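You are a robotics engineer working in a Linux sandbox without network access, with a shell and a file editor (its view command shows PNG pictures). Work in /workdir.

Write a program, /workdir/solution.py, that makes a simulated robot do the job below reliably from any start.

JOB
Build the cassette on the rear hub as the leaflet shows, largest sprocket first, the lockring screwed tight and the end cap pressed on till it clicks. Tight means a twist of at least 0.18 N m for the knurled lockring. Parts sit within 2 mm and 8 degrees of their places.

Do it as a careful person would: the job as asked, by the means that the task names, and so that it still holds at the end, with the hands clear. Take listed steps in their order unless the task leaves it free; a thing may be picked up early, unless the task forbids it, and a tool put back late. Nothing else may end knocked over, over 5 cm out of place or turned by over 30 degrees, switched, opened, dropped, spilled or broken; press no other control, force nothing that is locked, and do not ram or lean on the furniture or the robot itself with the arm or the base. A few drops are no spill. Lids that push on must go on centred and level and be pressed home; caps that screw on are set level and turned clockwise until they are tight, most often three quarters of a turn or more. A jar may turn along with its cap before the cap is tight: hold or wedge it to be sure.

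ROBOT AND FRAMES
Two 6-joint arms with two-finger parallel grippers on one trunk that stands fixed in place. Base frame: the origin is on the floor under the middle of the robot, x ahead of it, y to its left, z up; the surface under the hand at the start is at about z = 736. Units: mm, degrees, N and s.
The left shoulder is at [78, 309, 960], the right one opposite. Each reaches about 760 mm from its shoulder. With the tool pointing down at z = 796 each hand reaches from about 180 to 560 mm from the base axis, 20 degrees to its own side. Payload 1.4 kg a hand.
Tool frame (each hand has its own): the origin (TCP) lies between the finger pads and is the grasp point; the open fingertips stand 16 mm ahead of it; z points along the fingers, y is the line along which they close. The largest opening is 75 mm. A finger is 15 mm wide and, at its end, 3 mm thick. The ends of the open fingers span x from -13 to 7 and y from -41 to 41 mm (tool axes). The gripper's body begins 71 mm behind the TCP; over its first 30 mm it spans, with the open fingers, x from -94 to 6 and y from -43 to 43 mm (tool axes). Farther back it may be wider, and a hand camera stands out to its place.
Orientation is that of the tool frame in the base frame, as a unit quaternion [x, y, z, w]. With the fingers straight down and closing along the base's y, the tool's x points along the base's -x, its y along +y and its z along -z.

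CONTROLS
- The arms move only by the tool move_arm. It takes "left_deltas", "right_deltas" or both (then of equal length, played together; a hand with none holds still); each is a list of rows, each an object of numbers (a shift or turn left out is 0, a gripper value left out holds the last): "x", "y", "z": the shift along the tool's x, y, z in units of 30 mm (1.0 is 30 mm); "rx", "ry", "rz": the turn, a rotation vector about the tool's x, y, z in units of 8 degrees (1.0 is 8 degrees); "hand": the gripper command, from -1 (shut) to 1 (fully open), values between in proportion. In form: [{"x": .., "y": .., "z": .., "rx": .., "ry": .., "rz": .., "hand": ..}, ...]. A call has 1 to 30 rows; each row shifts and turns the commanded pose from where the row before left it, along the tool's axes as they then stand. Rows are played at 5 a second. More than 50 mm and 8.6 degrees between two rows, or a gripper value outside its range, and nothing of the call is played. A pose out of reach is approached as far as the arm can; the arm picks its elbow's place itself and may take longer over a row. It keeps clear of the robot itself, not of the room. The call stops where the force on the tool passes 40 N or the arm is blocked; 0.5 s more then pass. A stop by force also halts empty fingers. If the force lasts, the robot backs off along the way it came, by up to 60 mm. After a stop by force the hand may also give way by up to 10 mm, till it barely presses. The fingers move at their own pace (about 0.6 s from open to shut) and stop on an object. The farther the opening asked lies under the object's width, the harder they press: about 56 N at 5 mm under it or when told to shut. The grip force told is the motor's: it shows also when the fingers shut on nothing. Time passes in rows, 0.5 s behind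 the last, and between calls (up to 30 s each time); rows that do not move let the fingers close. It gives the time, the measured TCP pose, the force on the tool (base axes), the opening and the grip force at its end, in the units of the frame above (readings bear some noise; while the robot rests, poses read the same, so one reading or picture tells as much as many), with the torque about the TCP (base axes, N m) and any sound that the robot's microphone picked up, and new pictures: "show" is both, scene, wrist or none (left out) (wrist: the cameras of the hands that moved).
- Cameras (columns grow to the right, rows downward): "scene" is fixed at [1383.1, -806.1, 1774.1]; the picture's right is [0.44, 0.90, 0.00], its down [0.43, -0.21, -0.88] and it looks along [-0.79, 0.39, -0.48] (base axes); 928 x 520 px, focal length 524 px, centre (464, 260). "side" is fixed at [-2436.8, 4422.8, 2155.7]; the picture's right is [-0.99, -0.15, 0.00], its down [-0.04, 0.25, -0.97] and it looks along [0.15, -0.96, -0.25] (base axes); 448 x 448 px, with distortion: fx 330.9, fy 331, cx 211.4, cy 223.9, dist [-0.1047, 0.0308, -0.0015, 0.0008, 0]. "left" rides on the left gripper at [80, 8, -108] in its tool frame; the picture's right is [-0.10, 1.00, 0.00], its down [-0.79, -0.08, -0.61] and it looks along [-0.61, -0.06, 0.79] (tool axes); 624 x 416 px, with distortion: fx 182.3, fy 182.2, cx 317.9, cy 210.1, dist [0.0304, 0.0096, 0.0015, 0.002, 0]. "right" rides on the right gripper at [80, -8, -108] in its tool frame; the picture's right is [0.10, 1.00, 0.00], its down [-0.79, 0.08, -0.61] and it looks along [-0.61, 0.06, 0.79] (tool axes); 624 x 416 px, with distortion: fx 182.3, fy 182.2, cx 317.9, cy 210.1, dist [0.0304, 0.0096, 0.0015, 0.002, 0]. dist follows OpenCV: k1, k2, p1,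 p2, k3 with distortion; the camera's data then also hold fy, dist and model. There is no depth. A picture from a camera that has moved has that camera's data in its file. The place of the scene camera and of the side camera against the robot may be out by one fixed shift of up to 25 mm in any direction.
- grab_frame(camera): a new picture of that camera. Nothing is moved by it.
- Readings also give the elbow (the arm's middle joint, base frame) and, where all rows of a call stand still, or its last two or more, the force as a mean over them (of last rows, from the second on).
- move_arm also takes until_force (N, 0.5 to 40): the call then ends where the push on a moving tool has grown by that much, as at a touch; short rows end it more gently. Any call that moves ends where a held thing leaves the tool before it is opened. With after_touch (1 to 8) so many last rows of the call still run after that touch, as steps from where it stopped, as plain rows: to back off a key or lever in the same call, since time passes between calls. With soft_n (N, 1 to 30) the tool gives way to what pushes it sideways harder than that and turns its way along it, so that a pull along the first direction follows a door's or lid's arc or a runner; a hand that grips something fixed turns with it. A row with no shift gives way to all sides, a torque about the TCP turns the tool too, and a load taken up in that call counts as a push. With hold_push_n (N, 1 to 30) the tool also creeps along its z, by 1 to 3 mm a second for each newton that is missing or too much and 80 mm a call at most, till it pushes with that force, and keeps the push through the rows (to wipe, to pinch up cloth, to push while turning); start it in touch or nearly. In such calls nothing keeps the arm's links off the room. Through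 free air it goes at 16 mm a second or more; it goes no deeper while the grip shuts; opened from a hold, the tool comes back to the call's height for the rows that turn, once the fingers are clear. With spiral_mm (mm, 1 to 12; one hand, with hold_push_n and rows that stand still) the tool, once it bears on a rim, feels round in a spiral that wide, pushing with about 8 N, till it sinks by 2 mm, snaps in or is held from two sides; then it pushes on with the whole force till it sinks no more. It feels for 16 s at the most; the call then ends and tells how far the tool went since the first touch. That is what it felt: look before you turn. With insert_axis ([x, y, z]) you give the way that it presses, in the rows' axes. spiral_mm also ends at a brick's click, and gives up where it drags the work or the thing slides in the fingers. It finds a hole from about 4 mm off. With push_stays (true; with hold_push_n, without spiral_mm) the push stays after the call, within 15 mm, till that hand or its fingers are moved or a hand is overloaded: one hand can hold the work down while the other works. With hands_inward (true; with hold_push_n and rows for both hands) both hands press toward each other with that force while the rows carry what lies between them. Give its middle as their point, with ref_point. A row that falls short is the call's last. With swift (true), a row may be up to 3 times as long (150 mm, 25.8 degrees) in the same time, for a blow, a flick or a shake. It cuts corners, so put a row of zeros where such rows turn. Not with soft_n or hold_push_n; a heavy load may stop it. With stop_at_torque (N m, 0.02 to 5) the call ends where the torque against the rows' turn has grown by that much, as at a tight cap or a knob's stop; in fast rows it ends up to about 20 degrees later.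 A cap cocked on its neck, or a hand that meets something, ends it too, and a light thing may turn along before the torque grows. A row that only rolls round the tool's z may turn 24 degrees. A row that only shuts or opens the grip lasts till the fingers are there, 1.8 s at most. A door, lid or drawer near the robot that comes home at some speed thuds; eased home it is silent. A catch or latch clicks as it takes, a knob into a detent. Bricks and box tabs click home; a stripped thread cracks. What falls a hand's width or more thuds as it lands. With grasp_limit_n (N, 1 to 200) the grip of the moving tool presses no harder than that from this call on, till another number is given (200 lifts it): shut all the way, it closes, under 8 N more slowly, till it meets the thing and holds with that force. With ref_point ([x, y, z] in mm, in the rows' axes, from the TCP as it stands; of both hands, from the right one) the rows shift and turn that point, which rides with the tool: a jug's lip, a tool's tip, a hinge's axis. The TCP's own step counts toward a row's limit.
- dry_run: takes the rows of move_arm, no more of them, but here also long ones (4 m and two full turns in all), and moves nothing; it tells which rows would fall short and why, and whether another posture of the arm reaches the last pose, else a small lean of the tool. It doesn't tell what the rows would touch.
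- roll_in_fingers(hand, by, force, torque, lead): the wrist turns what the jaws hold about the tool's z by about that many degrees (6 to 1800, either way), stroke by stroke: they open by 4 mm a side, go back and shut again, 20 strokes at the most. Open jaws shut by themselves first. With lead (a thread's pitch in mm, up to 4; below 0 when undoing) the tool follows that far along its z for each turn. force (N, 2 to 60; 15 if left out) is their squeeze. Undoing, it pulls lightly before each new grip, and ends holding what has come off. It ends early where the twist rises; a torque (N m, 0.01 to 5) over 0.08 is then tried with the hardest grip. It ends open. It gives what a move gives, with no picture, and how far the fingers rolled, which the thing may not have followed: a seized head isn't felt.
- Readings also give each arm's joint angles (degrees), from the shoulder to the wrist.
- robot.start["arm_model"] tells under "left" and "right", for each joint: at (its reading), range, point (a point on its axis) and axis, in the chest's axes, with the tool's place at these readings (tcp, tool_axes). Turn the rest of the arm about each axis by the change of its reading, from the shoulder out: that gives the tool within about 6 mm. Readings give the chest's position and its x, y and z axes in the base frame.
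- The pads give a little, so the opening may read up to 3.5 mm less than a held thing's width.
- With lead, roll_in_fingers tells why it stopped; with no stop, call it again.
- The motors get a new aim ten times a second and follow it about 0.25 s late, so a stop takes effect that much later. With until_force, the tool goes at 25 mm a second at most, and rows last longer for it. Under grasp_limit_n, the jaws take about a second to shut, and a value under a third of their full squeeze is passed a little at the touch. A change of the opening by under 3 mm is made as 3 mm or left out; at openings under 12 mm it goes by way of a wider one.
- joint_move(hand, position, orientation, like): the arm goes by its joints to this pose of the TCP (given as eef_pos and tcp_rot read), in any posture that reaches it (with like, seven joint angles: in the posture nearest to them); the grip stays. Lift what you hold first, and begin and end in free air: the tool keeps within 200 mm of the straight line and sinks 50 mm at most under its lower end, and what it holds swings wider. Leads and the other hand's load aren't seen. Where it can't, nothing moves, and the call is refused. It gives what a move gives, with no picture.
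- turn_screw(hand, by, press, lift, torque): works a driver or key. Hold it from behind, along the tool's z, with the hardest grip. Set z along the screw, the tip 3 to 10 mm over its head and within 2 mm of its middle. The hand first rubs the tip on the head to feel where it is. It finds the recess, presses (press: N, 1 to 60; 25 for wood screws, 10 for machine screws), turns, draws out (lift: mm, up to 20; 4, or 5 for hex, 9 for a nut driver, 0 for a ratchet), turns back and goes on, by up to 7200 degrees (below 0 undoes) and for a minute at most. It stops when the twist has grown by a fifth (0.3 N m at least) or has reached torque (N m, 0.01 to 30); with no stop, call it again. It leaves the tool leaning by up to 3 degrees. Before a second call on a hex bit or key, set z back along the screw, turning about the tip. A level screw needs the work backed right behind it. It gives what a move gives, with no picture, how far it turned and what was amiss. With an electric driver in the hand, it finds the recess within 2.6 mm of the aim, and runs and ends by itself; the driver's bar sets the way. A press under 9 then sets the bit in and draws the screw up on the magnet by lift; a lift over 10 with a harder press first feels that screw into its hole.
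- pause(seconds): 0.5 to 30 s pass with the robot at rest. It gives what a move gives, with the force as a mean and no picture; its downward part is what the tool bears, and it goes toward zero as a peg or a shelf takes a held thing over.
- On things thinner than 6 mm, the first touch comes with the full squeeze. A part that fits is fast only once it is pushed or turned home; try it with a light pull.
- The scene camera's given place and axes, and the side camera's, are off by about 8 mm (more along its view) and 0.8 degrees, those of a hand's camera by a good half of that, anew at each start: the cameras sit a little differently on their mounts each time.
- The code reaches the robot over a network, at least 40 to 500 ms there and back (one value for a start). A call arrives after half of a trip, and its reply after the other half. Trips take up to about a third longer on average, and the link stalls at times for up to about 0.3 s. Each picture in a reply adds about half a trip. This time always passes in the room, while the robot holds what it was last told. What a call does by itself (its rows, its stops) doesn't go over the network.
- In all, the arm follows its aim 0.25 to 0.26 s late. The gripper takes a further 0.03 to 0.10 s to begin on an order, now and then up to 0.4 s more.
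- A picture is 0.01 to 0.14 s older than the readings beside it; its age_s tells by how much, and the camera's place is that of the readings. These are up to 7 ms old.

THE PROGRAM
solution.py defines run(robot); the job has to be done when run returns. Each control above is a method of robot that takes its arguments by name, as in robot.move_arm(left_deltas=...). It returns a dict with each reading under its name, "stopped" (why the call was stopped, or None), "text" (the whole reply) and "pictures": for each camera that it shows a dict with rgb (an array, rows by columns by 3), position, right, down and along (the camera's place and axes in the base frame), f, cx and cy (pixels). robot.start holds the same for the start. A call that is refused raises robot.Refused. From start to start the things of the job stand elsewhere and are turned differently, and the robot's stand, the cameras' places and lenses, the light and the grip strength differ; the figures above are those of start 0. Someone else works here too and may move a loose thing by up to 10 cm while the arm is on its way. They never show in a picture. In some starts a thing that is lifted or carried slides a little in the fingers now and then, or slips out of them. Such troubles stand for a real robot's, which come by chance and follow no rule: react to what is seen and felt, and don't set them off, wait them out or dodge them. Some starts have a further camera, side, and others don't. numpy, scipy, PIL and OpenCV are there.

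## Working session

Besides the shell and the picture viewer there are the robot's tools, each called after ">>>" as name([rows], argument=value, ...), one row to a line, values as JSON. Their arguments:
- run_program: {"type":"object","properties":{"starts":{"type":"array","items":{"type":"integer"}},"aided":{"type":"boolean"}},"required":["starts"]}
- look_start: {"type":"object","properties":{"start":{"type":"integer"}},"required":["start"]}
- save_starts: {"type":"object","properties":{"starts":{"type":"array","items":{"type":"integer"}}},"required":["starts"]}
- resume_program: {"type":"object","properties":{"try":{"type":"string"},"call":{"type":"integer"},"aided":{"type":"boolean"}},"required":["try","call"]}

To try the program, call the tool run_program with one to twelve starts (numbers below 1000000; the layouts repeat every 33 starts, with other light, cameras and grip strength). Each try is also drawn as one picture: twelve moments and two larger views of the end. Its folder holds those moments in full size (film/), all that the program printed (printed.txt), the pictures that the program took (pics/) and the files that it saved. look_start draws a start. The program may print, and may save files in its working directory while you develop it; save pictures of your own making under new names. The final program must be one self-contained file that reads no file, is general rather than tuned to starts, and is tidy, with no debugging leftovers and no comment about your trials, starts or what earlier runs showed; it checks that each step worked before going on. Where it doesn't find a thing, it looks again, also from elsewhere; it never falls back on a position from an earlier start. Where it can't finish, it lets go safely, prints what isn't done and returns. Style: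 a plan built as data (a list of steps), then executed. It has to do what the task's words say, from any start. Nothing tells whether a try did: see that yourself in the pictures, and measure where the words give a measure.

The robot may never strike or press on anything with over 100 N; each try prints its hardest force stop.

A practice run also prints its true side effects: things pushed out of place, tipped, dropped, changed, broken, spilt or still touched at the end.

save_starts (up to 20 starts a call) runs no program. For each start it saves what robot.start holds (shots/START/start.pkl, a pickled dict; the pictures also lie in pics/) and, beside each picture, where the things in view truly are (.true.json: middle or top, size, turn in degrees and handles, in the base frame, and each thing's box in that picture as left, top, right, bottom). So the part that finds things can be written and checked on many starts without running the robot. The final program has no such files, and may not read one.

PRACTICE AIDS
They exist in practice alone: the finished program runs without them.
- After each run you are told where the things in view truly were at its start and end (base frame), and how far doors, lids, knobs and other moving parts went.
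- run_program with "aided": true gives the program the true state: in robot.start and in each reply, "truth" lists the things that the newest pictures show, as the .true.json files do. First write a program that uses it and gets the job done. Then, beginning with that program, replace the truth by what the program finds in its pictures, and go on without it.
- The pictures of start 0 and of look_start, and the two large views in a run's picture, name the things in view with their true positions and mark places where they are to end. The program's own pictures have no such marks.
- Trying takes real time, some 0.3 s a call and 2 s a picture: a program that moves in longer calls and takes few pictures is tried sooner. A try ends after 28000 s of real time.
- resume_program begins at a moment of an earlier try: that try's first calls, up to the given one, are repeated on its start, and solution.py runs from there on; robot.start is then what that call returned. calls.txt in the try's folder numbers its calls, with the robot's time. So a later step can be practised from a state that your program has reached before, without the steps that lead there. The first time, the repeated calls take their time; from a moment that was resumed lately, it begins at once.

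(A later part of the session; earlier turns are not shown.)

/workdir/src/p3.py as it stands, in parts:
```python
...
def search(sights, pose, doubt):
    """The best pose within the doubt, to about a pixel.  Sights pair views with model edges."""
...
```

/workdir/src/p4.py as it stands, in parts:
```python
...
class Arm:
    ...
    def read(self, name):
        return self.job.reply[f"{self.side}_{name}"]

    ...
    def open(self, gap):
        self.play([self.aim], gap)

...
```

```bash
cd /workdir && sed -n 331,640p src/p5.py; cat dev/build.py dev/tail.py dev/x_drop.py dev/x_slip.py dev/sv.py dev/dv.py
```

```text
        for azimuth, distance, aside, tilt in options:
            cost = distance / abs(np.sin(np.radians(azimuth * eye.sign + first))) + tilt / 2 - aside / 2
            if cost >= best[0]:
                continue
            axes = pointing((aside - azimuth) * eye.sign, tilt)
            camera = target - polar(0.93 * distance, -azimuth * eye.sign, -0.37 * distance)
            pose = Pose(camera - axes @ eye.mount.p, axes)
            own, own_radii = gripper_balls(pose, 20)
            apart = np.linalg.norm(own[:, None] - centres, axis=2) - own_radii[:, None] - radii
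            if apart.min() > 22 and self.room(pose, 20) > 25 and eye.margin(pose) > 12:
                best = (cost, pose, azimuth, distance, aside, tilt)
        note("watch", best[0], best[2:])
        self.travel(eye, best[1] or self.rest(eye), 20)

    # ---- handling

    def travel(self, arm, goal, gap=None):
        """Move an empty hand: straight, or over or round the hub where that is in the way."""
        def corners(pose):
            high = pose.raised(max(0, 195 - pose.p[2]))
            aside = pose + np.array([0, 100 * arm.sign, 30, 0, 0, 0])
            return [high] if np.hypot(*pose.p[:2]) < 50 else [pose, high, aside]

        def trouble(way):
            passed = [pose for a, b in zip(way, way[1:]) for pose in between(a, b, 20, 20)]
            return sum(0.1 + max(0, 8 - self.room(pose, max(arm.gap, gap or 0)), -arm.margin(pose)) for pose in passed)
        ways = [(arm.hand, a, b, goal) for a in corners(arm.hand) for b in corners(goal)]
        arm.move(*min(ways, key=trouble)[1:], gap=gap)

    def take_hold(self, grasp):
        """Close the fingers on a part.  If it lies flat on a surface, their tips go down on that."""
        arm, part, gap, depth = grasp.arm, grasp.part, grasp.width + 10, grasp.depth
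        self.travel(arm, (part.pose @ grasp.grip.inverse()).raised(45), gap)
        view = self.look(arm, [part])
        found = fit_things([view], [part], part.pose, spread((1, 1, 0), (0, 0, 2 * bool(part.teeth))), self.scene)
        note("onpost", part, [view], found.support, found.pose - part.pose)
        if found.support < GOOD_PART:
            raise Failed(f"the {part.name} is not where it was")
        part.pose = found.pose
        pick, press = part.pose @ grasp.grip.inverse(), 4 * (depth < 2.5)
        arm.move(pick.raised(depth + 6), step=15)
        self.look(arm)
        arm.settle(pick.raised(depth + 6), (0.7, 0.7, 1.5), 3)
        for _ in range(4):
            arm.move(pick.raised(press), step=4)
            arm.settle(pick.raised(press), 0.9)
            if press:
                arm.push(pick.raised(-press), step=2)
            arm.open(0)
            self.look(arm)
            off = arm.hand.p - pick.p
            note("closed", arm.gap, grasp.width, arm.read("grip_force"), arm.hand - pick)
            if grasp.holds and np.linalg.norm(off) < 1 + depth / 4 + press:
                grasp.grip = arm.hand.inverse() @ part.pose
                grasp.grip.p[1] = grasp.planned.p[1]
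                self.carried, grasp.taken = grasp, grasp.grip
                return
            arm.open(gap)
        raise Failed(f"the {part.name} could not be gripped")

    def carry(self, grasp, route):
        grasp.arm.move(grasp.arm.hand.raised(10))
        grasp.arm.move(*route, step=30)

    def fetch(self, part, depth):
        """Bring a part over the axle, with the fingertips that deep under the line of the grip."""
        grasp = self.plan_grasp(part, depth, FREEHUB_TOP * UP)
        route = self.route_to(grasp, FREEHUB_TOP * UP)
        self.travel(grasp.arm, self.rest(grasp.arm))
        self.watch(self.other(grasp.arm), route[::-1] + [route[-1].raised(-70)], grasp.width + 10)
        self.take_hold(grasp)
        self.carry(grasp, route)
        views = self.find_in_hand(grasp)
        hub = fit_things(views, self.built, Pose(), spread((1, 1, 0), 0), self.scene)
        note("hubseen", hub.support, hub.pose.p)
        if hub.support < 0.4 or np.linalg.norm(hub.pose.p) > 2:
            raise Failed("the hub is not where it was")
        return grasp

    def put_back(self, grasp):
        """Lay a held part on its post."""
        arm, part = grasp.arm, grasp.part
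        grasp.yaw += max(range(-60, 61, 15), key=lambda a: min(25, arm.margin(grasp.at(part.post, a))) - abs(a) / 20)
        self.carry(grasp, self.route_to(grasp, part.post))
        for height in (16, 5 if part.flat else 12):
            self.look(arm, [part])
            arm.settle(grasp.at(part.post + height * UP), (0.5, 0.5, 1.5))
        arm.push(grasp.at(part.post), step=2)
        self.let_go(grasp, 40)

    def tidy(self, part):
        """Pick up a flat part that has gone astray, and lay it on the nearest free post."""
        free = [other.post for other in self.built[1:] + [part]]
        part.post = min(free, key=lambda post: np.linalg.norm(post - part.pose.p))
        height = part.height / 2 + part.radius * np.sin(np.radians(part.pose.lean)) * (part.pose.lean > 5)
        grasp = self.plan_grasp(part, 4 if part.near(HUB, 15) else min(4, height), part.post)
        self.take_hold(grasp)
        self.put_back(grasp)

    def start_on_shaft(self, grasp, mouth, low, offset):
        """Try to get a held part onto the shaft that it meets at the height mouth.

        The offset varies what is seen least well: a sprocket's turn, or a ring's distance.
        """
        arm, part = grasp.arm, grasp.part
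        arm.move(grasp.at_hub(mouth + 4), step=15)
        for _ in range(3):
            arm.settle(grasp.at_hub(mouth + 3), (0.5, 0.5, 2), 4)
            self.find_in_hand(grasp)
            if np.hypot(*part.pose.p[:2]) < 0.8 and abs(grasp.turned) < 1:
                break
        aside = np.r_[arm.hand.R[:, 1], 0, 0, 0]
        ahead, around = np.r_[np.cross(aside[:3], UP), 0, 0, 0], np.r_[0, 0, 0, UP]
        wanted = offset * (3 * around if part.teeth else ahead)
        loops = [2 * np.cos(a) * ahead + np.sin(a) * aside + 2 * np.sin(1.5 * a) * around for a in np.arange(2, 14)]
        nudge = -0.5 * ahead
        for attempt, wiggle in enumerate(([], [], loops)):
            middle = grasp.at_hub(low - 1) + (wanted + nudge)
            arm.push(*[middle + twist for twist in wiggle], middle, step=1.5)
            self.find_in_hand(grasp)
            note("entry", attempt, part.pose.p, part.pose.lean, low)
            highest = grasp.height + 17 * np.sin(np.radians(part.pose.lean))
            if highest < max(mouth - 1.8, low + 0.8) and part.near(HUB, 2 + abs(offset)):
                return True
            # A hand that is held up gives way forward as well.
            nudge = 0.5 * (wanted - (part.pose - Pose())) * [1, 1, 0, 0, 0, 0] - 0.4 * (grasp.height - low) * ahead
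        return False

    def thread(self, grasp, mouth, release):
        """Put a held part on the shaft, and bring it down to the height release."""
        low = max(release, mouth - 4)
        for offset in (0, 0, -1, 1, -2):
            if self.start_on_shaft(grasp, mouth, low, offset):
                goal = grasp.arm.hand.raised(release - grasp.height)
                if release == low or not grasp.arm.push(goal, step=4, until_force=15) or grasp.height < low - 5:
                    return
        raise Failed(f"the {grasp.part.name} does not go on")

    def let_go(self, grasp, rise):
        grasp.arm.open(grasp.width + 10)
        if self.carried:
            self.carried, grasp.part.pose = None, grasp.arm.hand @ grasp.grip
        grasp.arm.move(grasp.arm.hand.raised(rise))

    def regrip(self, grasp):
        """Swing back and take the lockring anew, with the fingertips clear of the teeth under it."""
        arm, part = grasp.arm, grasp.part
        arm.move(*grasp.arc(self.top + 9, STROKE))
        part.pose.p[2] = self.height_on_hub(part, part.pose.p[2])
        low, high = self.top + 2.6, part.pose.p[2] + part.height - 1.8
        goal = grasp.at_hub(0, STROKE)
        goal = goal.raised((low + high) / 2 - goal(FINGERTIP)[2])
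        for _ in range(5):
            arm.move(goal, step=2)
            arm.settle(goal, (1.5, 1.5, (high - low) / 3))
            arm.open(0)
            note("regrip", low, arm.hand(FINGERTIP)[2], high)
            if grasp.holds and low < arm.hand(FINGERTIP)[2] < high:
                return
            self.let_go(grasp, 4)
        raise Failed("the lockring could not be gripped")

    def twist(self, grasp, drag):
        """Turn the lockring by one stroke; tell whether it got tight.  Free strokes add to drag."""
        arm, height = grasp.arm, grasp.height
        path = grasp.arc(height - 1.5, -STROKE) + [grasp.at_hub(height + 1, -STROKE)]
        if not arm.push(*path, stop_at_torque=0.25):
            drag.append(arm.read("moment")[2])
            return False
        twists = []
        for turned in grasp.turned - np.arange(3, 19, 3):
            arm.push(grasp.at_hub(height + 1, turned))
            twists.append(arm.read("moment")[2] - np.median(drag))
            if sum(twist > TIGHT for twist in twists) == 2:
                break
        note("twists", twists, np.median(drag))
        return sorted(twists)[-2] > 0.7 * TIGHT

    # ---- the steps of the plan

    def stack(self, part):
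        if not (part.near(HUB, 3) and part.pose.p[2] < self.top + 1.5):
            if not part.near(part.post, 6):
                self.tidy(part)
                self.locate(part)
            grasp = self.fetch(part, np.clip(FREEHUB_TOP - self.top + part.height / 2 - 2.5, 3.5, 7))
            fingertips = -grasp.grip.inverse()(FINGERTIP)[2]
            self.thread(grasp, FREEHUB_TOP, self.top + max(0, fingertips - 3 * bool(part.teeth)))
            self.let_go(grasp, OVER - grasp.height)
        if self.height_on_hub(part, self.top) > self.top + 1.5:
            raise Failed(f"the {part.name} did not go all the way down")
        self.built.append(part)
        self.top += part.height

    def screw_on(self, part):
        if not part.near(HUB, 3):
            grasp = self.fetch(part, 3.5)
            self.thread(grasp, AXLE_TOP + 5, self.top + 4)
            self.let_go(grasp, OVER - grasp.height)
        grasp, drag = self.plan_turning(part), [0.1]
        self.withdraw()
        grasp.arm.move(grasp.at_hub(AXLE_TOP + 12), gap=grasp.width + 10)
        self.look(grasp.arm)
        grasp.arm.move(grasp.at_hub(self.top + 14), step=10)
        for _ in range(25):
            self.regrip(grasp)
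            tight = self.twist(grasp, drag)
            grasp.arm.open(grasp.width + 10)
            if tight:
                break
        self.withdraw()
        self.find_hub()
        if self.height_on_hub(part, self.top) > self.top + 1.7 or not tight:
            raise Failed("the lockring is not tight on the sprockets")
        self.built.append(part)

    def press_on(self, part):
        if part.near(HUB, 3):
            grasp = self.plan_grasp(part, 6, part.pose.p)
            self.take_hold(grasp)
        else:
            grasp, self.heard = self.fetch(part, 6), []
            self.thread(grasp, AXLE_TOP, CAP_SEAT + 2)
        arm, lean = grasp.arm, np.zeros(6)
        for depth in range(3, 60, 4):
            goal = grasp.at_hub(CAP_SEAT - depth)
            stopped = arm.push(goal + lean, step=2)
            lean[3:] += 0.4 * (goal - arm.hand)[3:]
            clicked = any("snap" in sound or "click" in sound for sound in self.heard)
            if clicked or stopped or arm.read("ft_force")[2] > 34:
                break
        arm.push(grasp.at_hub(CAP_SEAT), step=6)
        self.let_go(grasp, 30)
        if self.height_on_hub(part, CAP_SEAT) > CAP_SEAT + 2 or not clicked:
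            raise Failed("the end cap did not click home")
        self.built.append(part)

    # ---- carrying out the plan

    def withdraw(self):
        """Put down what is held, and take both hands clear of the work."""
        grasp = self.carried
        if grasp:
            grasp.part.pose = grasp.arm.hand @ grasp.grip
            if grasp.holds and not (grasp.part.near(HUB, 3) and grasp.height < self.top + 5):
                self.put_back(grasp)
            else:
                self.let_go(grasp, 5)
        for arm in sorted(self.arms, key=lambda arm: np.hypot(*arm.hand.p[:2])):
            if arm.read("grip_force") > 5:
                arm.open(arm.gap + 12)
            if arm.hand.p[2] < 60:
                arm.move(arm.hand.raised(45))
            self.travel(arm, self.rest(arm))

    def take_stock(self, part):
        """Find out afresh how things stand."""
        if all(arm.covariance is not None for arm in self.arms):
            self.withdraw()
        for arm in self.arms:
            try:
                self.look(arm, self.built + [part])
            except Failed:
                self.survey(arm)
        self.find_hub()

    def do(self, step, first):
        part = self.parts[step.part]
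        for attempt in range(TRIES):
            try:
                if first or attempt:
                    self.take_stock(part)
                if attempt:
                    self.locate(part)
                return getattr(self, step.action)(part)
            except (Failed, self.robot.Refused) as trouble:
                print(f"{step.part}, try {attempt + 1}: {trouble}")
                note("!!", trouble)
        raise Failed(f"the {step.part} could not be fitted")


def run(robot):
    job = Job(robot)
    try:
        for step in PLAN:
            job.do(step, first=step is PLAN[0])
    except Failed as trouble:
        missing = [step.part for step in PLAN if job.parts[step.part] not in job.built]
        print(f"Stopped: {trouble}.  Not done: {', '.join(missing)}.")
    else:
        print("The cassette is built, the lockring is tight and the end cap has clicked on.")
    for _ in range(TRIES):
        try:
            return job.withdraw()
        except (Failed, robot.Refused) as trouble:
            print(f"Clearing the hands: {trouble}")
import sys,glob
src=''.join(open(f).read() for f in sorted(glob.glob('/workdir/src/p[0-9].py')))
a=sys.argv[1:]
if a[:1]!=['final']:
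    first,last=(int(a[0]),int(a[1])) if a else (0,16)
    state=glob.glob(f'/workdir/runs/{a[2]}/state{first}.pkl')[0] if len(a)>2 else None
    src+=open('/workdir/dev/tail.py').read()+f'FIRST,LAST,STATE={first},{last},{state!r}\n'
    for f in a[3:]: src+=open(f).read()
open('/workdir/solution.py','w').write(src); compile(src,'s','exec')


# ======================= development tail
import pickle as _pk, os as _os, time as _time, traceback as _tb
cv2.setNumThreads(1)
np.set_printoptions(precision=2, suppress=True, linewidth=250)
class _Dev:
    log = None; n = 0; calls = 0; truth = None; job = None
def _fmt(x):
    if isinstance(x, View): return '#%d' % x.id
    if isinstance(x, Part): return x.name
    if isinstance(x, Pose): return str(x - Pose())
    if isinstance(x, (float, np.floating)): return '%.2f' % x
    if isinstance(x, (list, tuple)): return '(' + ','.join(_fmt(y) for y in x) + ')'
    if isinstance(x, np.ndarray): return '[' + ' '.join('%.1f' % y for y in x.ravel()) + ']'
    return str(x)
def _w(s):
    with open('log.txt', 'a') as f: f.write(s + '\n')
def note(*a):
    extra = ''
    if a[0] in ('seated', 'press', 'hub') and _Dev.truth and _Dev.job.top > 141:
        extra = ' ' + ' '.join('%s%s/%d/%d' % (t['name'][:4], [int(x) for x in t['centre']], t['yaw'], t['tilt']) for t in _Dev.truth if t['centre'][2] > 850 and t['name'][:4] in ('elev', 'knur', 'axle')).replace(', ', ',')
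    _w(' '.join(_fmt(x) for x in a) + extra)
    views = [x for x in a if isinstance(x, View)] + [y for x in a if isinstance(x, list) for y in x if isinstance(y, View)]
    job = _Dev.job
    if views and job:
        part = next((x.name for x in a if isinstance(x, Part)), None)
        rec = dict(tag=a[0], text=' '.join(_fmt(x) for x in a), part=part, views=[(v.id, v.camera.p, v.camera.R, np.packbits(v.covered)) for v in views],
                   poses={n: (p.pose.p, p.pose.R) for n, p in job.parts.items()}, truth=_Dev.truth, board=(job.board[0].pose.p, job.board[0].pose.R),
                   hands={r.side: (r.hand.p, r.hand.R, r.gap) for r in job.arms})
        with open('notes.pkl', 'ab') as f: _pk.dump(rec, f)
_vinit = View.__init__
def _vi(self, picture, camera):
    _vinit(self, picture, camera); self.id = picture.get('id', -1)
View.__init__ = _vi
_jinit = Job.__init__
def _ji(self, robot):
    _jinit(self, robot); _Dev.job = self
Job.__init__ = _ji
class _Robot:
    def __init__(s, r): s.r = r; s.start = r.start; s.Refused = r.Refused
    def __getattr__(s, name):
        def call(**k):
            o = getattr(s.r, name)(**k); _Dev.calls += 1
            for c, p in (o.get('pictures') or {}).items():
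                p['id'] = _Dev.n; _os.makedirs('raw', exist_ok=True)
                _pk.dump({**p, 'rgb': cv2.imencode('.png', p['rgb'])[1], 'cam': c}, open('raw/%d.pkl' % _Dev.n, 'wb')); _Dev.n += 1
                _Dev.truth = o.get('truth')
            if name != 'grab_frame':
                h = 'left' if 'left_deltas' in k or k.get('hand') == 'left' else 'right'; rows = k.get(h + '_deltas', [])
                extra = [l for l in o['text'].split('\n') if not l.startswith(('left_', 'right_', 'time', 'chest', 'left joints', 'right joints')) and l.strip()]
                _w('   c%d t%.0f %s %dr %s p%s F%s M%s g%.1f/%.0f %s %s' % (_Dev.calls, o['time'], h[0], len(rows), {a: b for a, b in k.items() if 'deltas' not in a} or '',
                   _fmt(np.array(o[h + '_eef_pos'])), _fmt(np.array(o[h + '_ft_force'])), o[h + '_moment'], o[h + '_finger_gap'], o[h + '_grip_force'], o['stopped'] or '', ' '.join(extra)[:300]))
            return o
        return call
def _save(job, k):
    _pk.dump(dict(calls=_Dev.calls, top=job.top, board=(job.board[0].pose.p, job.board[0].pose.R), poses={n: (p.pose.p, p.pose.R) for n, p in job.parts.items()}, posts={n: p.post for n, p in job.parts.items()},
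                  arms=[(a.belief, a.slack, a.covariance, a.mount.p, a.mount.R) for a in job.arms]), open('state%d.pkl' % k, 'wb'))
    _w('== step %d %s after call %d cpu %.0f' % (k, PLAN0[k].part if k < 16 else '', _Dev.calls, _time.process_time()))
def _load(job, path):
    d = _pk.load(open(path, 'rb')); job.top = d['top']; _Dev.calls = d['calls']
    for n, v in d['poses'].items(): job.parts[n].pose = Pose(*v)
    for n, v in d.get('posts', {}).items(): job.parts[n].post = v
    job.built += [job.parts[s.part] for s in PLAN0[:FIRST]]
    for t in job.board: t.pose = Pose(*d.get('board', ())) @ t.pose
    if 'board' not in d:
        job.top = SHOULDER
        for p in job.built[1:]: p.pose.p[2] = job.top; job.top += p.height
    for a, v in zip(job.arms, d['arms']): a.belief, a.slack, a.covariance = v[:3]; a.mount = Pose(*v[3:])
PLAN0 = list(PLAN)
def _wrapstep(name):
    f = getattr(Job, name)
    def g(self, part):
        k = [s.part for s in PLAN0].index(part.name)
        if not _os.path.exists('state%d.pkl' % k): _save(self, k)
        try: return f(self, part)
        except Exception as e:
            _w('!! %r' % e + ('' if isinstance(e, Failed) else _tb.format_exc())); raise
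    setattr(Job, name, g)
for _n in ('stack', 'screw_on', 'press_on'): _wrapstep(_n)
_run = run
def run(robot):
    PLAN[:] = PLAN0[FIRST:LAST]
    if STATE:
        _sv = Job.survey
        def sv(self, arm):
            if arm is self.arms[1]: _load(self, STATE); Job.survey = _sv
        Job.survey = sv
    try: _run(_Robot(robot))
    except Exception as e:
        _w('!!! %r' % e + ('' if isinstance(e, Failed) else _tb.format_exc()))
        _save(_Dev.job, 99); _snap(_Dev.job)
def _snap(job):
    try:
        for a in job.arms:
            if a.hand.p[2] < 215 and (a.read('grip_force') < 5 or a.gap < 5): a.move(a.hand.raised(215 - a.hand.p[2]))
        for a in job.arms:
            if a.read('grip_force') > 5 and a.gap > 5: continue
            a.move(job.rest(a)); job.look(a)
            for y in (110, 260):
                a.move(Pose((-10, y * a.sign, 190 if y < 150 else 120), pointing(0, 10))); job.look(a)
            a.move(job.rest(a))
    except Exception as e: _w('snap %r' % e)

_NM={'thick':'thick spacer','seven':'sprocket 17','sixte':'sprocket 16','fifte':'sprocket 15','fourt':'sprocket 14','thirt':'sprocket 13','twelv':'sprocket 12','eleve':'sprocket 11','knurl':'lockring','axle ':'end cap'}
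def _frame(job):
    T=[t for t in job.robot.start['truth'] if t['name'][:5] in _NM];P=make_parts()
    a=np.array([P[_NM[t['name'][:5]]].post for t in T]);b=np.array([t['centre'] for t in T]);ac=a-a.mean(0);bc=b-b.mean(0)
    R=turn([0,0,np.degrees(np.arctan2((ac[:,0]*bc[:,1]-ac[:,1]*bc[:,0]).sum(),(ac*bc)[:,:2].sum()))]);o=b.mean(0)-R@a.mean(0)
    o[2]=np.mean([t['centre'][2]-12.9 for t in T if 'sprocket' in t['name']]);return Pose(o,R)
def _where(job,part,taken=()):
    F=_frame(job).inverse();T=[]
    for cam in ('left','right','scene'):
        T+=job.robot.r.grab_frame(camera=cam)['truth'];_Dev.calls+=1
        c=[t for t in T if _NM.get(t['name'][:5],'thin')==('thin' if part.name[:4]=='thin' else part.name)]
        if part.name[:4]=='thin':
            oth=[o.pose.p for o in job.parts.values() if o is not part and o.name[:4]=='thin']
            c=[t for t in c if min(np.linalg.norm(F(t['centre'])-1.5*UP-p) for p in oth)>3.3]
        if c: return F(c[0]['centre'])-part.height/2*UP,c[0]['tilt'],c[0]['yaw']-_frame(job).yaw
    return None,None,None

_carry=Job.carry
def _cy(job,g,route):
    arm=g.arm
    if g.part.name in job.dropped or (route[-1]@g.grip).p[2]<150 or job.rs.random()>P_SLIP(g.part):
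        return _carry(job,g,route)
    job.dropped.append(g.part.name);arm.move(arm.hand.raised(10));path=[arm.aim]
    for pose in route: path+=between(path[-1],arm.reading_for(pose)+arm.trim,30,7)
    k=job.rs.integers(1,len(path));rows=[]
    for pose in path[1:k+3][:30]:
        tw=(arm.aim.inverse()@pose-Pose())/[30,30,30,8,8,8];rows.append(dict(zip(("x","y","z","rx","ry","rz"),tw.tolist())));arm.aim=pose
    rows[min(k,len(rows)-1)]['hand']=1
    job.reply=job.robot.move_arm(**{arm.side+'_deltas':rows});job.reply=job.robot.pause(seconds=2)
    note('drop',g.part,k,len(path),*_where(job,g.part));raise Failed('dropped')
Job.carry=_cy
_loc=Job.locate
def _lc(job,part):
    try: _loc(job,part)
    finally: note('located',part,part.pose.p,part.pose.lean,'true',*_where(job,part))
Job.locate=_lc
def _run(robot):
    global print
    print=lambda *a: None
    job=Job(robot);job.dropped=[];job.rs=np.random.default_rng(SEED+int(robot.start['right_eef_pos'][0]*10))
    for step in PLAN:
        try: job.do(step,step is PLAN[0]);note('done',step.part)
        except Failed as e: note('GAVEUP',step.part);job.take_stock(job.parts[step.part])
    job.withdraw()
from dv import *
# sv.py run cols scale w h overlay(0 none,1 part,2 all) ids...
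d=rundir(sys.argv[1]);cols,sc,w,h,ov=int(sys.argv[2]),float(sys.argv[3]),int(sys.argv[4]),int(sys.argv[5]),int(sys.argv[6]);N=notes(d);ims=[]
for a in sys.argv[7:]:
    if ':' in a: d=rundir(a);N=notes(d);continue
    i=int(a);ns=[n for n in N if i in[v[0] for v in n['views']]]
    if not ns: ims.append(draw(View(rawpic(d,i),Pose()),[],sc,(312-w//2,208-h//2,312+w//2,208+h//2),text=a));continue
    n=ns[-1];vs,part,scene=restore(d,n);v=[v for v in vs if v.id==i][0];sets=[]
    if ov>1: sets.append((v.visible_edges([t for t in scene if t is not part],scene),(0,255,255)))
    if ov and part: sets.append((v.visible_edges([part],scene),(0,255,0)))
    ims.append(draw(v,sets,sc,(0,0,624,416) if w>600 else around(v,part.pose.p if part else [0,0,140],w,h),text=f"{i} {n['tag']} {n['part']}"))
mont(ims,cols)
import sys,pickle,time,json,glob,os
for f in sorted(glob.glob('/workdir/src/p[0-9].py')): exec(compile(open(f).read(),f,'exec'))
np.set_printoptions(precision=2,suppress=True,linewidth=200)
def draw(view,sets,sc=3,crop=(0,0,624,416),g=.7,text='',mask=False):
    rgb=view.rgb.copy()
    if mask: rgb[view.covered>0,1]//=2
    rgb=np.pad(rgb[::-1,::-1,::-1],((200,200),(200,200),(0,0)))
    im=rgb[crop[1]+200:crop[3]+200,crop[0]+200:crop[2]+200]
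    im=cv2.resize(im,None,fx=sc,fy=sc,interpolation=cv2.INTER_CUBIC); im=(255*(im/255.)**g).astype(np.uint8)
    for P,col in sets:
        for u in ((np.array([623,415])-view.project(P[:,:3])-crop[:2]+.5)*sc-.5):
            if np.abs(u).max()<5000: cv2.circle(im,(int(u[0]*8),int(u[1]*8)),6,col,-1,cv2.LINE_AA,3)
    cv2.putText(im,text,(3,14),0,.5,(0,255,255))
    return im
def around(view,p,w,h):
    u=np.clip(np.array([623,415])-view.project(np.array(p,float)),0,[623,415]).astype(int); return (u[0]-w//2,u[1]-h//2,u[0]+w//2,u[1]+h//2)
def mont(ims,cols,out='/workdir/v/a.png'):
    ims=list(ims)
    while len(ims)%cols: ims.append(ims[0]*0)
    cv2.imwrite(out,np.vstack([np.hstack(ims[i:i+cols]) for i in range(0,len(ims),cols)]))
def trueboard(s):
    import kin
    o,R,y=kin.board(s); return Pose(o,R)
def picpose(p): return Pose(p['position'],Rotation.from_matrix(np.array([p['right'],p['down'],p['along']]).T).as_matrix())
def readpose(r,h): return Pose(r[h+'_eef_pos'],Rotation.from_quat(r[h+'_tcp_rot']).as_matrix())
def rundir(r): return sorted(glob.glob(f'/workdir/runs/{r}' if 'start' in r else '/workdir/runs/%03d_start%s'%(int(r.split(':')[0]),(r+':*').split(':')[1])))[0]
def notes(d):
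    f=open(d+'/notes.pkl','rb');out=[]
    try:
        while 1: out.append(pickle.load(f))
    except EOFError: return out
def rawpic(d,i):
    p=pickle.load(open(f'{d}/raw/{i}.pkl','rb'));p['rgb']=cv2.imdecode(p['rgb'],1);return p
_P=make_parts();_F=None
def restore(d,n,parts=_P,fx=_F):
    for k,v in n['poses'].items(): parts[k].pose=Pose(*v)
    vs=[];fx=make_board()
    for t in fx: t.pose=Pose(*n.get('board',()))@t.pose
    fx=[make_hub()]+fx
    for i,p,R,cov in n['views']:
        v=View(rawpic(d,i),Pose(p,R));v.covered=np.unpackbits(cov).reshape(416,624);v.id=i;vs.append(v)
    return vs,parts.get(n['part']),fx+list(parts.values())
```

```bash
cd /workdir/runs/028_start89 && n=$(grep -n "c1428 " log.txt | head -1 | cut -d: -f1); sed -n "$((n-45)),$((n+12))p" log.txt | cut -c1-230
```

```text
   c1391 t1932 l 1r  p[536.6 61.9 777.3] F[2.3 0.0 2.6] M[-0.03, 0.05, 0.01] g58.3/0  
   c1392 t1933 l 2r  p[541.1 64.6 780.5] F[0.4 0.4 -1.9] M[-0.07, -0.01, -0.01] g58.6/0  
   c1393 t1935 l 4r  p[540.9 64.9 777.4] F[0.3 -0.6 1.5] M[0.0, 0.09, 0.0] g58.6/0  
   c1394 t1936 l 1r  p[542.5 63.4 777.3] F[-1.7 0.3 0.9] M[-0.05, 0.0, -0.06] g6.7/54  
look left #423 0.60 [0.3 0.9 -0.6 -0.0 -0.0 0.2]
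closed 6.70 48.34 54.50 [1.6 -0.6 -0.3 -0.5 -0.5 -0.1]
   c1396 t1937 l 1r  p[545.2 63.9 777.5] F[3.9 -0.8 1.5] M[0.03, 0.13, -0.05] g57.8/0  
!! Failed('the sprocket 11 could not be gripped')
!! the sprocket 11 could not be gripped
   c1397 t1939 l 4r  p[545.2 64.0 821.6] F[-1.7 0.0 -0.7] M[-0.06, 0.02, 0.0] g58.1/0  
   c1398 t1942 l 13r  p[405.2 188.8 967.5] F[3.5 -0.8 1.1] M[0.0, -0.02, -0.01] g58.1/0  
   c1399 t1944 r 3r  p[410.4 -237.8 965.3] F[3.0 -0.2 0.4] M[-0.01, 0.05, 0.0] g19.7/0  
look left #424 0.71 [0.7 -1.4 0.6 -0.4 -0.1 -0.5]
look right #425 0.73 [0.2 -0.1 0.3 0.1 0.1 -0.0]
look left #426 0.63 [0.0 0.1 -0.1 -0.0 -0.0 -0.0]
look right #427 0.70 [-0.1 -0.0 0.0 0.0 -0.0 -0.0]
hub (#426,#427) 0.58 [-0.27 -1.34  0.    0.    0.    1.81]
   c1404 t1948 l 9r  p[519.1 89.5 885.4] F[-3.8 0.7 -1.4] M[-0.03, -0.04, 0.02] g74.9/0  
look left #428 0.66 [-0.4 1.4 0.1 0.3 0.1 0.4]
   c1406 t1950 l 9r  p[396.9 181.6 966.3] F[0.8 -0.4 0.5] M[0.0, -0.06, -0.07] g74.9/0  
   c1407 t1953 l 7r  p[463.7 53.6 963.6] F[-4.5 3.7 -2.3] M[-0.04, -0.05, -0.02] g74.9/0  
look left #429 0.64 [0.6 -0.1 -0.1 -0.2 0.1 -0.1]
   c1409 t1955 l 7r  p[393.6 185.0 966.0] F[2.0 -2.3 1.1] M[0.02, 0.02, 0.04] g74.9/0  
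stray sprocket 11 (#428,#429) [32.0 82.3 0.0] (0.39,0.58,0.58,0.59) [13.9 80.6 0.2] 0.94
   c1410 t1961 l 9r  p[501.5 89.5 883.3] F[-4.4 2.5 0.1] M[-0.01, -0.07, 0.03] g74.9/0  
look left #430 0.65 [0.5 0.3 0.2 0.2 0.1 0.2]
   c1412 t1964 l 9r  p[395.7 179.7 965.1] F[3.5 -1.9 1.6] M[0.01, -0.03, -0.05] g74.9/0  
   c1413 t1966 l 7r  p[445.3 49.7 920.0] F[-3.7 2.8 -0.5] M[-0.02, -0.03, -0.03] g74.9/0  
look left #431 0.68 [-0.1 0.4 -0.6 -0.2 -0.3 -0.1]
   c1415 t1969 l 7r  p[393.2 183.8 966.6] F[2.3 -1.9 0.5] M[-0.01, 0.02, 0.03] g74.9/0  
stray sprocket 11 (#430,#431) [13.9 80.6 0.2] (0.56,0.57,0.57,0.63) [13.9 80.6 0.5] 1.62
located sprocket 11 [13.9 80.6 0.5] 1.62 true [14.0 79.1 -0.0] 0 152.18
grasp sprocket 11 left tilt 40
   c1417 t1976 l 12r  p[519.4 60.3 823.1] F[-3.1 0.5 0.8] M[0.04, -0.01, 0.03] g58.1/0  
look left #432 0.58 [-1.8 -1.6 0.6 0.2 0.2 -0.1]
onpost sprocket 11 (#432) 0.64 [-0.4 0.5 0.0 -0.0 0.0 -1.1]
   c1419 t1978 l 5r  p[522.7 63.4 785.9] F[-2.8 0.6 1.6] M[0.05, 0.02, 0.03] g58.1/0  
look left #433 0.60 [-0.1 -0.3 -0.1 0.2 -0.0 0.2]
   c1421 t1979 l 1r  p[522.7 63.2 785.9] F[-1.1 1.1 0.8] M[0.07, 0.03, 0.01] g58.1/0  
   c1422 t1980 l 1r  p[522.5 63.1 784.1] F[1.2 0.1 1.7] M[0.07, 0.05, 0.04] g58.1/0  
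   c1423 t1981 l 1r  p[522.3 62.8 782.1] F[-1.3 0.1 1.9] M[0.05, 0.03, 0.04] g58.1/0  
   c1424 t1982 l 1r  p[522.3 62.8 782.2] F[-0.9 0.1 0.4] M[0.04, 0.04, 0.04] g58.1/0  
   c1425 t1982 l 1r  p[522.3 62.8 782.2] F[-0.6 -0.4 2.2] M[0.05, 0.06, 0.04] g58.1/0  
   c1426 t1983 l 1r  p[522.7 62.9 781.5] F[-3.9 1.8 1.2] M[0.05, 0.03, 0.05] g58.1/0  
   c1427 t1985 l 5r  p[523.8 61.6 777.0] F[0.6 0.9 4.6] M[0.07, -0.02, 0.04] g57.8/0  
   c1428 t1986 l 1r  p[526.4 60.2 777.9] F[-2.9 1.7 -0.1] M[-0.04, -0.03, -0.04] g1.4/0 stopped in row 1 (left hand): the force on the tool passed its limit at 107 N (the readings are from after the stop); the commanded pose is no
look left #434 0.60 [1.3 2.6 -0.5 -0.1 0.0 0.1]
closed 1.40 48.34 0.10 [4.5 -0.2 -0.2 -1.1 -0.9 -0.0]
   c1430 t1987 l 1r  p[523.7 59.5 778.4] F[-0.3 -0.4 0.9] M[-0.04, 0.01, -0.02] g58.6/0  stops so far: 1, the hardest at 107 N
   c1431 t1988 l 2r  p[521.4 59.8 779.9] F[0.1 0.7 -0.2] M[-0.03, -0.04, 0.0] g58.6/0  stops so far: 1, the hardest at 107 N
   c1432 t1989 l 1r  p[520.4 60.4 778.9] F[4.8 -0.8 0.4] M[0.01, -0.04, 0.01] g58.6/0  stops so far: 1, the hardest at 107 N
   c1433 t1990 l 1r  p[520.1 60.8 779.2] F[1.9 0.4 -2.0] M[-0.02, -0.05, -0.05] g58.6/0  stops so far: 1, the hardest at 107 N
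   c1434 t1991 l 1r  p[520.1 61.0 779.9] F[1.5 -1.0 -0.9] M[-0.01, -0.02, -0.02] g58.6/0  stops so far: 1, the hardest at 107 N
   c1435 t1992 l 1r  p[520.5 60.9 780.2] F[2.5 -1.0 -2.4] M[-0.02, 0.0, -0.02] g58.6/0  stops so far: 1, the hardest at 107 N
   c1436 t1993 l 1r  p[521.4 60.0 781.1] F[-0.6 1.3 0.0] M[-0.02, -0.03, -0.01] g58.6/0  stops so far: 1, the hardest at 107 N
   c1437 t1994 l 4r  p[520.9 60.1 777.8] F[-6.6 2.9 4.2] M[0.04, -0.11, 0.05] g58.3/0  stops so far: 1, the hardest at 107 N
   c1438 t1996 l 1r  p[523.0 59.1 777.7] F[-4.5 1.9 0.8] M[0.0, -0.03, 0.02] g6.5/54  stops so far: 1, the hardest at 107 N
look left #435 0.56 [-0.1 -0.7 0.7 -0.1 -0.1 -0.0]
```

```bash
cd /workdir/runs/028_start0 && grep -n -E "drop|located|stray|!!|GAVE|onpost" log.txt | grep -n "" | sed -n 1,60p | cut -c1-200 | awk 'NR<45'
```

```text
1:20:onpost thick spacer (#6) 0.73 [-0.0 0.2 0.0 0.0 0.0 0.0]
2:34:drop thick spacer 9 16 [38.5 -110.2 -0.4] 0 -72.07
3:35:!! Failed('dropped')
4:36:!! dropped
5:52:stray thick spacer (#13,#14) [0.0 0.0 123.0] (0.22,0.24,0.25,0.26) [-6.8 2.5 142.2] 27.53
6:59:stray thick spacer (#15,#16) [39.7 -109.9 0.0] (0.67,0.67,0.67,0.67) [38.1 -110.3 0.8] 1.18
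7:66:stray thick spacer (#17,#18) [38.1 -110.3 0.8] (0.66,0.66,0.66,0.66) [38.1 -110.3 0.9] 1.21
8:67:located thick spacer [38.1 -110.3 0.9] 1.21 true [38.5 -110.2 -0.4] 0 -72.07
9:71:onpost thick spacer (#19) 0.75 [-0.2 -0.2 0.0 0.0 0.0 0.0]
10:107:stray thick spacer (#24,#25) [-10.2 -195.7 0.0] (0.57,0.57,0.57,0.59) [-10.1 -195.5 13.8] 7.39
11:114:stray thick spacer (#26,#27) [-10.1 -195.5 13.8] (0.58,0.58,0.58,0.58) [-10.1 -195.5 13.9] 6.91
12:115:located thick spacer [-10.1 -195.5 13.9] 6.91 true [-9.7 -195.7 11.6] 0 -95.07
13:123:onpost thick spacer (#28) 0.60 [-1.9 -1.2 0.0 0.0 0.0 0.0]
14:175:!! Failed('the right arm does not reach')
15:176:!! the right arm does not reach
16:194:stray sprocket 17 (#50,#51) [92.0 290.0 0.0] (0.71,0.71,0.71,0.72) [91.8 290.0 12.6] 0.22
17:201:stray sprocket 17 (#52,#53) [91.8 290.0 12.6] (0.26,0.72,0.72,0.73) [91.6 290.0 12.7] 0.33
18:202:located sprocket 17 [91.6 290.0 12.7] 0.33 true [92.2 290.5 12.0] 0 -59.07
19:210:onpost sprocket 17 (#54) 0.72 [-0.0 -0.0 0.0 -0.0 -0.0 0.1]
20:223:drop sprocket 17 19 24 [-115.2 11.6 -0.0] 0 -90.07
21:224:!! Failed('dropped')
22:225:!! dropped
23:243:stray sprocket 17 (#62,#63) [0.0 0.0 127.5] (0.20,0.20,0.21,0.24) [-0.0 5.7 106.1] 19.81
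24:250:stray sprocket 17 (#64,#65) [-58.7 8.0 0.0] (0.31,0.64,0.64,0.64) [-114.4 11.5 -0.4] 0.48
25:257:stray sprocket 17 (#66,#67) [-114.4 11.5 -0.4] (0.64,0.64,0.64,0.73) [-114.6 11.4 0.5] 0.91
26:258:located sprocket 17 [-114.6 11.4 0.5] 0.91 true [-115.2 11.6 -0.0] 0 -90.07
27:262:onpost sprocket 17 (#68) 0.74 [-0.1 -0.2 0.0 -0.0 -0.0 0.2]
28:292:stray sprocket 17 (#74,#75) [-9.6 -195.0 0.0] (0.15,0.18,0.71,0.77) [-8.6 -194.2 13.7] 5.09
29:299:stray sprocket 17 (#76,#77) [-8.6 -194.2 13.7] (0.14,0.16,0.71,0.77) [-8.6 -194.3 14.2] 5.17
30:300:located sprocket 17 [-8.6 -194.3 14.2] 5.17 true [-8.9 -193.6 13.0] 6 -101.07
31:308:onpost sprocket 17 (#78) 0.76 [-0.1 0.2 0.0 0.0 -0.0 0.2]
32:353:onpost thin spacer 1 (#90) 0.65 [0.1 -0.0 0.0 0.0 0.0 0.0]
33:365:drop thin spacer 1 8 14 [-95.9 -65.3 -0.6] 0 -83.07
34:366:!! Failed('dropped')
35:367:!! dropped
36:383:stray thin spacer 1 (#97,#98) [0.0 0.0 129.3] (0.21,0.21,0.23,0.27) [-5.5 4.0 151.7] 27.24
37:390:stray thin spacer 1 (#99,#100) [-71.5 -49.6 0.0] (0.69,0.69,0.69,0.69) [-95.9 -64.6 -0.7] 0.21
38:397:stray thin spacer 1 (#101,#102) [-95.9 -64.6 -0.7] (0.69,0.69,0.69,0.69) [-95.8 -64.6 -0.7] 0.45
39:398:located thin spacer 1 [-95.8 -64.6 -0.7] 0.45 true [-95.9 -65.3 -0.6] 0 -83.07
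40:402:onpost thin spacer 1 (#103) 0.77 [-0.1 -0.1 0.0 0.0 0.0 0.0]
41:433:stray thin spacer 1 (#108,#109) [-104.2 -114.5 0.0] (0.40,0.41,0.41,0.41) [-103.6 -113.5 9.8] 1.99
42:440:stray thin spacer 1 (#110,#111) [-103.6 -113.5 9.8] (0.36,0.37,0.39,0.40) [-103.6 -113.8 10.2] 2.15
43:447:stray thin spacer 1 (#112,#113) [-85.0 -110.0 0.0] (0.45,0.46,0.47,0.48) [-103.8 -113.5 10.2] 1.48
44:454:stray thin spacer 1 (#114,#115) [-103.8 -113.5 10.2] (0.37,0.39,0.40,0.40) [-102.9 -114.3 5.5] 17.71
```

```bash
cd /workdir/dev && cat > fp.py <<'E'
import sys,glob,re
for d in sorted(glob.glob('/workdir/runs/%03d_*'%int(sys.argv[1]))):
    L=open(d+'/log.txt').read().split('\n');loc=None;g=None;out=''
    for i,l in enumerate(L):
        if l.startswith('located'): loc=l
        if l.startswith('grasp'):
            if out: print(out)
            out=''
            z=float(re.search(r'\[(.*?)\]',loc).group(1).split()[2]) if loc else 12
            g=l if z<5 else None
            if g: out=d[-8:]+' '+l[6:]+' '+re.search(r'\[(.*?)\]',loc).group(0)+re.findall(r'\[.*?\]',loc)[-1]
            loc=None
        if l.startswith('closed') and g:
            c=[x for x in L[i-6:i] if x.startswith('   c')]
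            w=l.split();out+='\n      %s Fz %s %s'%('OK ' if abs(float(w[1])-float(w[2]))<3.7 else 'no ',re.search(r'F\[(.*?)\]',c[-2]).group(1).split()[2],l[7:])
    if out: print(out)
E
python fp.py 28 | grep -A4 sprocket | grep -v spacer | head -90
```

```text
8_start0 sprocket 17 right tilt 25 [-114.6 11.4 0.5][-115.2 11.6 -0.0]
      OK  Fz 11.7 70.20 72.56 55.60 [1.4 1.0 -0.2 -0.2 -1.0 -0.0]
      OK  Fz 11.0 39.80 41.00 56.00 [2.1 -0.1 1.1 -0.1 -0.4 -0.0]
--
8_start0 sprocket 14 left tilt 35 [-3.2 90.4 0.1][-0.2 89.6 -0.0]
      OK  Fz 6.7 58.30 60.83 55.80 [2.2 -0.4 0.6 -0.8 -0.7 -0.3]
8_start0 sprocket 13 left tilt 40 [-3.9 108.8 0.6][-4.5 108.4 -0.0]
      OK  Fz 5.2 54.10 56.41 56.40 [2.6 -1.5 -0.2 -0.3 -0.6 -0.1]
      OK  Fz 8.3 39.80 41.00 56.40 [-1.1 1.8 0.7 0.7 0.2 0.1]
8_start0 sprocket 12 left tilt 15 [27.0 179.9 0.5][41.9 176.7 -0.0]
      no  Fz 4.6 0.00 52.83 39.90 [-0.1 -1.9 -0.1 -0.1 -0.3 -0.3]
      no  Fz 5.0 0.00 52.83 42.80 [1.0 0.2 -0.1 -0.1 -0.6 0.0]
      no  Fz 4.0 0.00 52.83 42.90 [0.9 -0.1 -0.1 -0.1 -0.3 0.3]
      no  Fz 7.9 0.00 52.83 42.90 [-0.3 -1.7 -0.1 -0.0 -0.2 -0.1]
8_start0 sprocket 12 left tilt 30 [-14.8 111.1 0.4][-14.7 110.7 -0.0]
      OK  Fz 8.3 50.20 52.83 56.10 [3.6 -2.4 0.0 -0.5 -1.1 -0.1]
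      OK  Fz 8.5 39.80 41.00 56.30 [1.7 0.2 0.3 -0.4 -0.7 0.2]
--
_start21 sprocket 13 left tilt 25 [37.4 109.2 0.3][37.8 109.0 -0.0]
      OK  Fz 6.6 53.90 56.41 50.00 [2.4 -2.8 -1.0 -0.9 -0.4 -0.1]
      OK  Fz 5.2 39.70 41.00 49.90 [1.0 2.4 0.9 0.5 -0.2 -0.2]
--
_start35 sprocket 16 left tilt 10 [29.2 113.4 0.5][29.1 113.8 -0.0]
      no  Fz 3.5 0.00 68.86 43.20 [2.0 -4.0 -0.8 -0.7 -0.6 -0.1]
      no  Fz 4.6 0.00 68.86 42.00 [4.5 -3.7 1.0 -1.1 -1.2 -0.1]
      no  Fz 7.8 16.80 68.86 55.70 [2.5 -1.9 -0.8 -0.3 -0.5 -0.3]
      no  Fz 6.0 16.80 68.86 55.80 [1.0 -0.8 -0.8 -0.4 -0.3 -0.1]
_start35 sprocket 16 left tilt 10 [16.7 134.2 0.2][16.4 134.4 -0.0]
      OK  Fz 9.1 66.00 68.86 55.70 [-0.8 -0.8 -0.3 -0.1 0.5 -0.1]
      OK  Fz 7.5 39.60 41.00 55.90 [2.2 4.4 1.0 1.4 -0.3 0.3]
--
_start35 sprocket 12 left tilt 15 [323.9 102.8 1.7][-104.4 -115.3 12.4]
      OK  Fz 0.2 50.20 52.83 55.70 [0.1 0.0 -1.2 -0.0 0.1 0.1]
      OK  Fz 8.0 39.80 41.00 55.80 [1.7 -0.3 -0.3 0.0 -0.1 -0.1]
_start35 sprocket 11 left tilt 15 [40.3 111.2 0.8][40.9 111.4 -0.0]
      OK  Fz 10.5 46.20 48.34 56.20 [0.2 -1.5 -0.6 -0.4 -0.4 -0.3]
      OK  Fz 3.5 39.70 41.00 51.90 [3.0 1.6 -0.6 0.3 -1.1 0.1]
--
_start48 sprocket 11 left tilt 15 [40.8 110.3 0.8][40.8 109.8 -0.0]
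      OK  Fz 4.5 46.10 48.34 51.80 [0.8 -1.2 -0.6 -0.4 -0.2 0.0]
      OK  Fz 11.3 39.50 41.00 56.00 [1.1 0.3 -0.1 0.2 -0.6 -0.3]
--
8_start7 sprocket 13 left tilt 5 [41.1 111.9 0.7][41.1 112.3 -0.0]
      OK  Fz 7.8 54.50 56.41 55.70 [-0.4 0.1 0.5 -1.6 -0.7 -1.2]
8_start7 sprocket 12 left tilt 35 [39.5 110.0 0.8][39.0 110.4 -0.0]
8_start7 sprocket 12 left tilt 5 [44.1 105.7 0.6][43.8 105.2 -0.0]
      OK  Fz 7.4 50.00 52.83 56.30 [-0.7 -0.3 0.2 -0.6 0.1 -0.1]
      OK  Fz 7.7 39.40 41.00 53.80 [4.1 0.7 1.2 0.1 -1.4 -0.5]
_start89 sprocket 15 left tilt 30 [-3.2 110.3 0.6][-2.9 110.3 -0.0]
      OK  Fz 5.9 61.90 64.49 54.20 [1.7 -1.2 -0.4 -0.3 -0.8 0.1]
      OK  Fz 9.5 39.60 41.00 54.20 [-0.3 3.7 1.4 0.7 -0.1 -0.0]
_start89 sprocket 13 left tilt 30 [-7.8 105.4 0.7][-8.3 105.7 -0.0]
      OK  Fz 6.2 54.00 56.41 54.10 [2.4 -2.3 -0.7 -0.3 -0.4 -0.3]
      OK  Fz 5.9 39.80 41.00 54.50 [3.0 3.8 0.5 0.6 -0.4 0.2]
_start89 sprocket 12 left tilt 30 [2.4 104.6 0.8][2.7 104.9 -0.0]
      no  Fz 8.3 0.00 52.83 41.30 [4.4 -2.7 -0.5 -1.1 -0.8 -0.6]
      no  Fz 6.6 0.00 52.83 42.50 [1.0 -1.0 -0.5 -0.2 -0.3 0.3]
      no  Fz 2.7 0.00 52.83 41.90 [0.8 -1.3 -0.5 -0.0 -0.2 -0.1]
      no  Fz 2.1 0.00 52.83 38.20 [0.2 0.7 -0.5 0.0 -0.2 -0.0]
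_start89 sprocket 12 left tilt 5 [-16.3 139.4 0.7][-16.0 139.2 -0.0]
      OK  Fz 5.6 50.40 52.83 53.70 [0.7 0.4 -0.5 0.0 -0.1 -0.2]
_start89 sprocket 11 left tilt 30 [-0.9 111.2 0.7][-0.9 111.2 -0.0]
      no  Fz 4.6 0.00 48.34 41.90 [1.1 -5.6 1.2 -1.0 -0.2 -0.7]
      no  Fz 6.3 0.00 48.34 40.00 [-0.6 -3.4 -0.4 -0.7 0.2 -0.3]
      no  Fz 6.3 0.00 48.34 37.20 [-1.6 -1.3 -0.5 -0.7 0.3 -0.0]
      no  Fz 5.5 0.00 48.34 41.60 [-1.3 -2.4 -0.4 -0.4 0.5 0.2]
_start89 sprocket 11 left tilt 45 [11.8 94.4 0.9][16.0 93.0 -0.0]
      no  Fz 3.8 0.00 48.34 38.90 [2.7 -2.0 0.8 -0.7 -0.5 -0.2]
      no  Fz 3.1 0.00 48.34 37.90 [2.4 2.4 -0.4 0.2 -0.2 0.2]
      no  Fz 3.4 0.00 48.34 41.80 [2.6 2.1 -0.6 0.3 -0.3 0.6]
      no  Fz 1.7 0.00 48.34 38.10 [3.1 1.5 -0.8 0.5 -0.7 0.5]
_start89 sprocket 11 left tilt 40 [29.3 81.6 0.7][33.1 79.8 -0.0]
      no  Fz 3.7 0.00 48.34 41.70 [5.1 3.8 -0.3 0.2 -0.7 0.3]
      no  Fz 3.5 7.00 48.34 54.30 [1.2 -1.2 -0.3 -0.3 -0.1 -0.2]
      no  Fz 1.9 7.00 48.34 53.80 [0.4 -0.9 -0.1 -0.2 -0.0 -0.1]
      no  Fz 1.5 6.70 48.34 54.50 [1.6 -0.6 -0.3 -0.5 -0.5 -0.1]
_start89 sprocket 11 left tilt 40 [13.9 80.6 0.5][14.0 79.1 -0.0]
      no  Fz 4.6 1.40 48.34 0.10 [4.5 -0.2 -0.2 -1.1 -0.9 -0.0]
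      no  Fz 4.2 6.50 48.34 53.80 [1.0 -1.9 0.2 -0.0 -0.4 -0.0]
      no  Fz 3.1 6.70 48.34 54.20 [-0.9 -0.7 0.0 0.2 0.0 -0.1]
      no  Fz 1.7 7.00 48.34 54.00 [2.8 2.4 0.0 -0.0 -0.8 0.1]
```

```bash
cd /workdir/dev && cat sd.py; cat t23.py; OMP_NUM_THREADS=1 python sv.py 28:0 4 3 100 90 1 108 109 110 111 112 113 114 115
```

```text
from dv import *
import re
def cases(runs=(27,),tag='near'):
    out=[]
    for r in runs:
        for d in sorted(glob.glob('/workdir/runs/%03d*'%r)):
            for n in notes(d):
                if n['tag']==tag:
                    a=re.findall(r'\[(.*?)\]',n['text']);t=n['text'].split()
                    out.append(dict(d=d,n=n,name=n['part'],s=d.split('start')[1],last=np.array(a[0].split(),float),p=np.array(a[1].split(),float),tilt=float(t[-2]),yaw=float(t[-1])))
    return out
if __name__=='__main__':
    C=sorted(cases(),key=lambda c:c['name'][:3]);ims=[]
    for c in C:
        vs,part,scene=restore(c['d'],c['n']);ims.append(draw(vs[0],[],1.5,around(vs[0],c['p'],84,84),text=f"{c['s']} {c['name'][-2:]} {c['tilt']:.0f} {np.hypot(*(c['p']-c['last'])[:2]):.0f}"))
    mont(ims,12)
import pickle,sys,numpy as np
for TAG in sys.argv[1:]:
  R=pickle.load(open(f'/tmp/{TAG}.pkl','rb'));print(TAG)
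  for kind in('end','loc','spr','thi'):
    X=[(c,A) for c,A in R if c['name'][:3]==kind];print(kind,len(X),'recall',[int(sum((A[A[:,9]==k,0]<5).any() for c,A in X)) for k in(0,1,2)],sum((A[:,0]<5).any() for c,A in X))
    o=[]
    for c,A in X:
        S=A[:,7]*A[:,8]/(A[:,8]+25)*(A[:,10]>0.25);t=S*(A[:,0]<5);f=S*(A[:,0]>12);j=f.argmax()
        o.append('%d/%d'%(100*t.max(),100*f.max())+(' [%s %s %s %s]'%(c['s'],c['name'][-2:],c['p'].astype(int),A[j,3:7].astype(int)) if t.max()<f.max()+.08 else ''))
    print('  ',' '.join(' '.join(o).split()))
```

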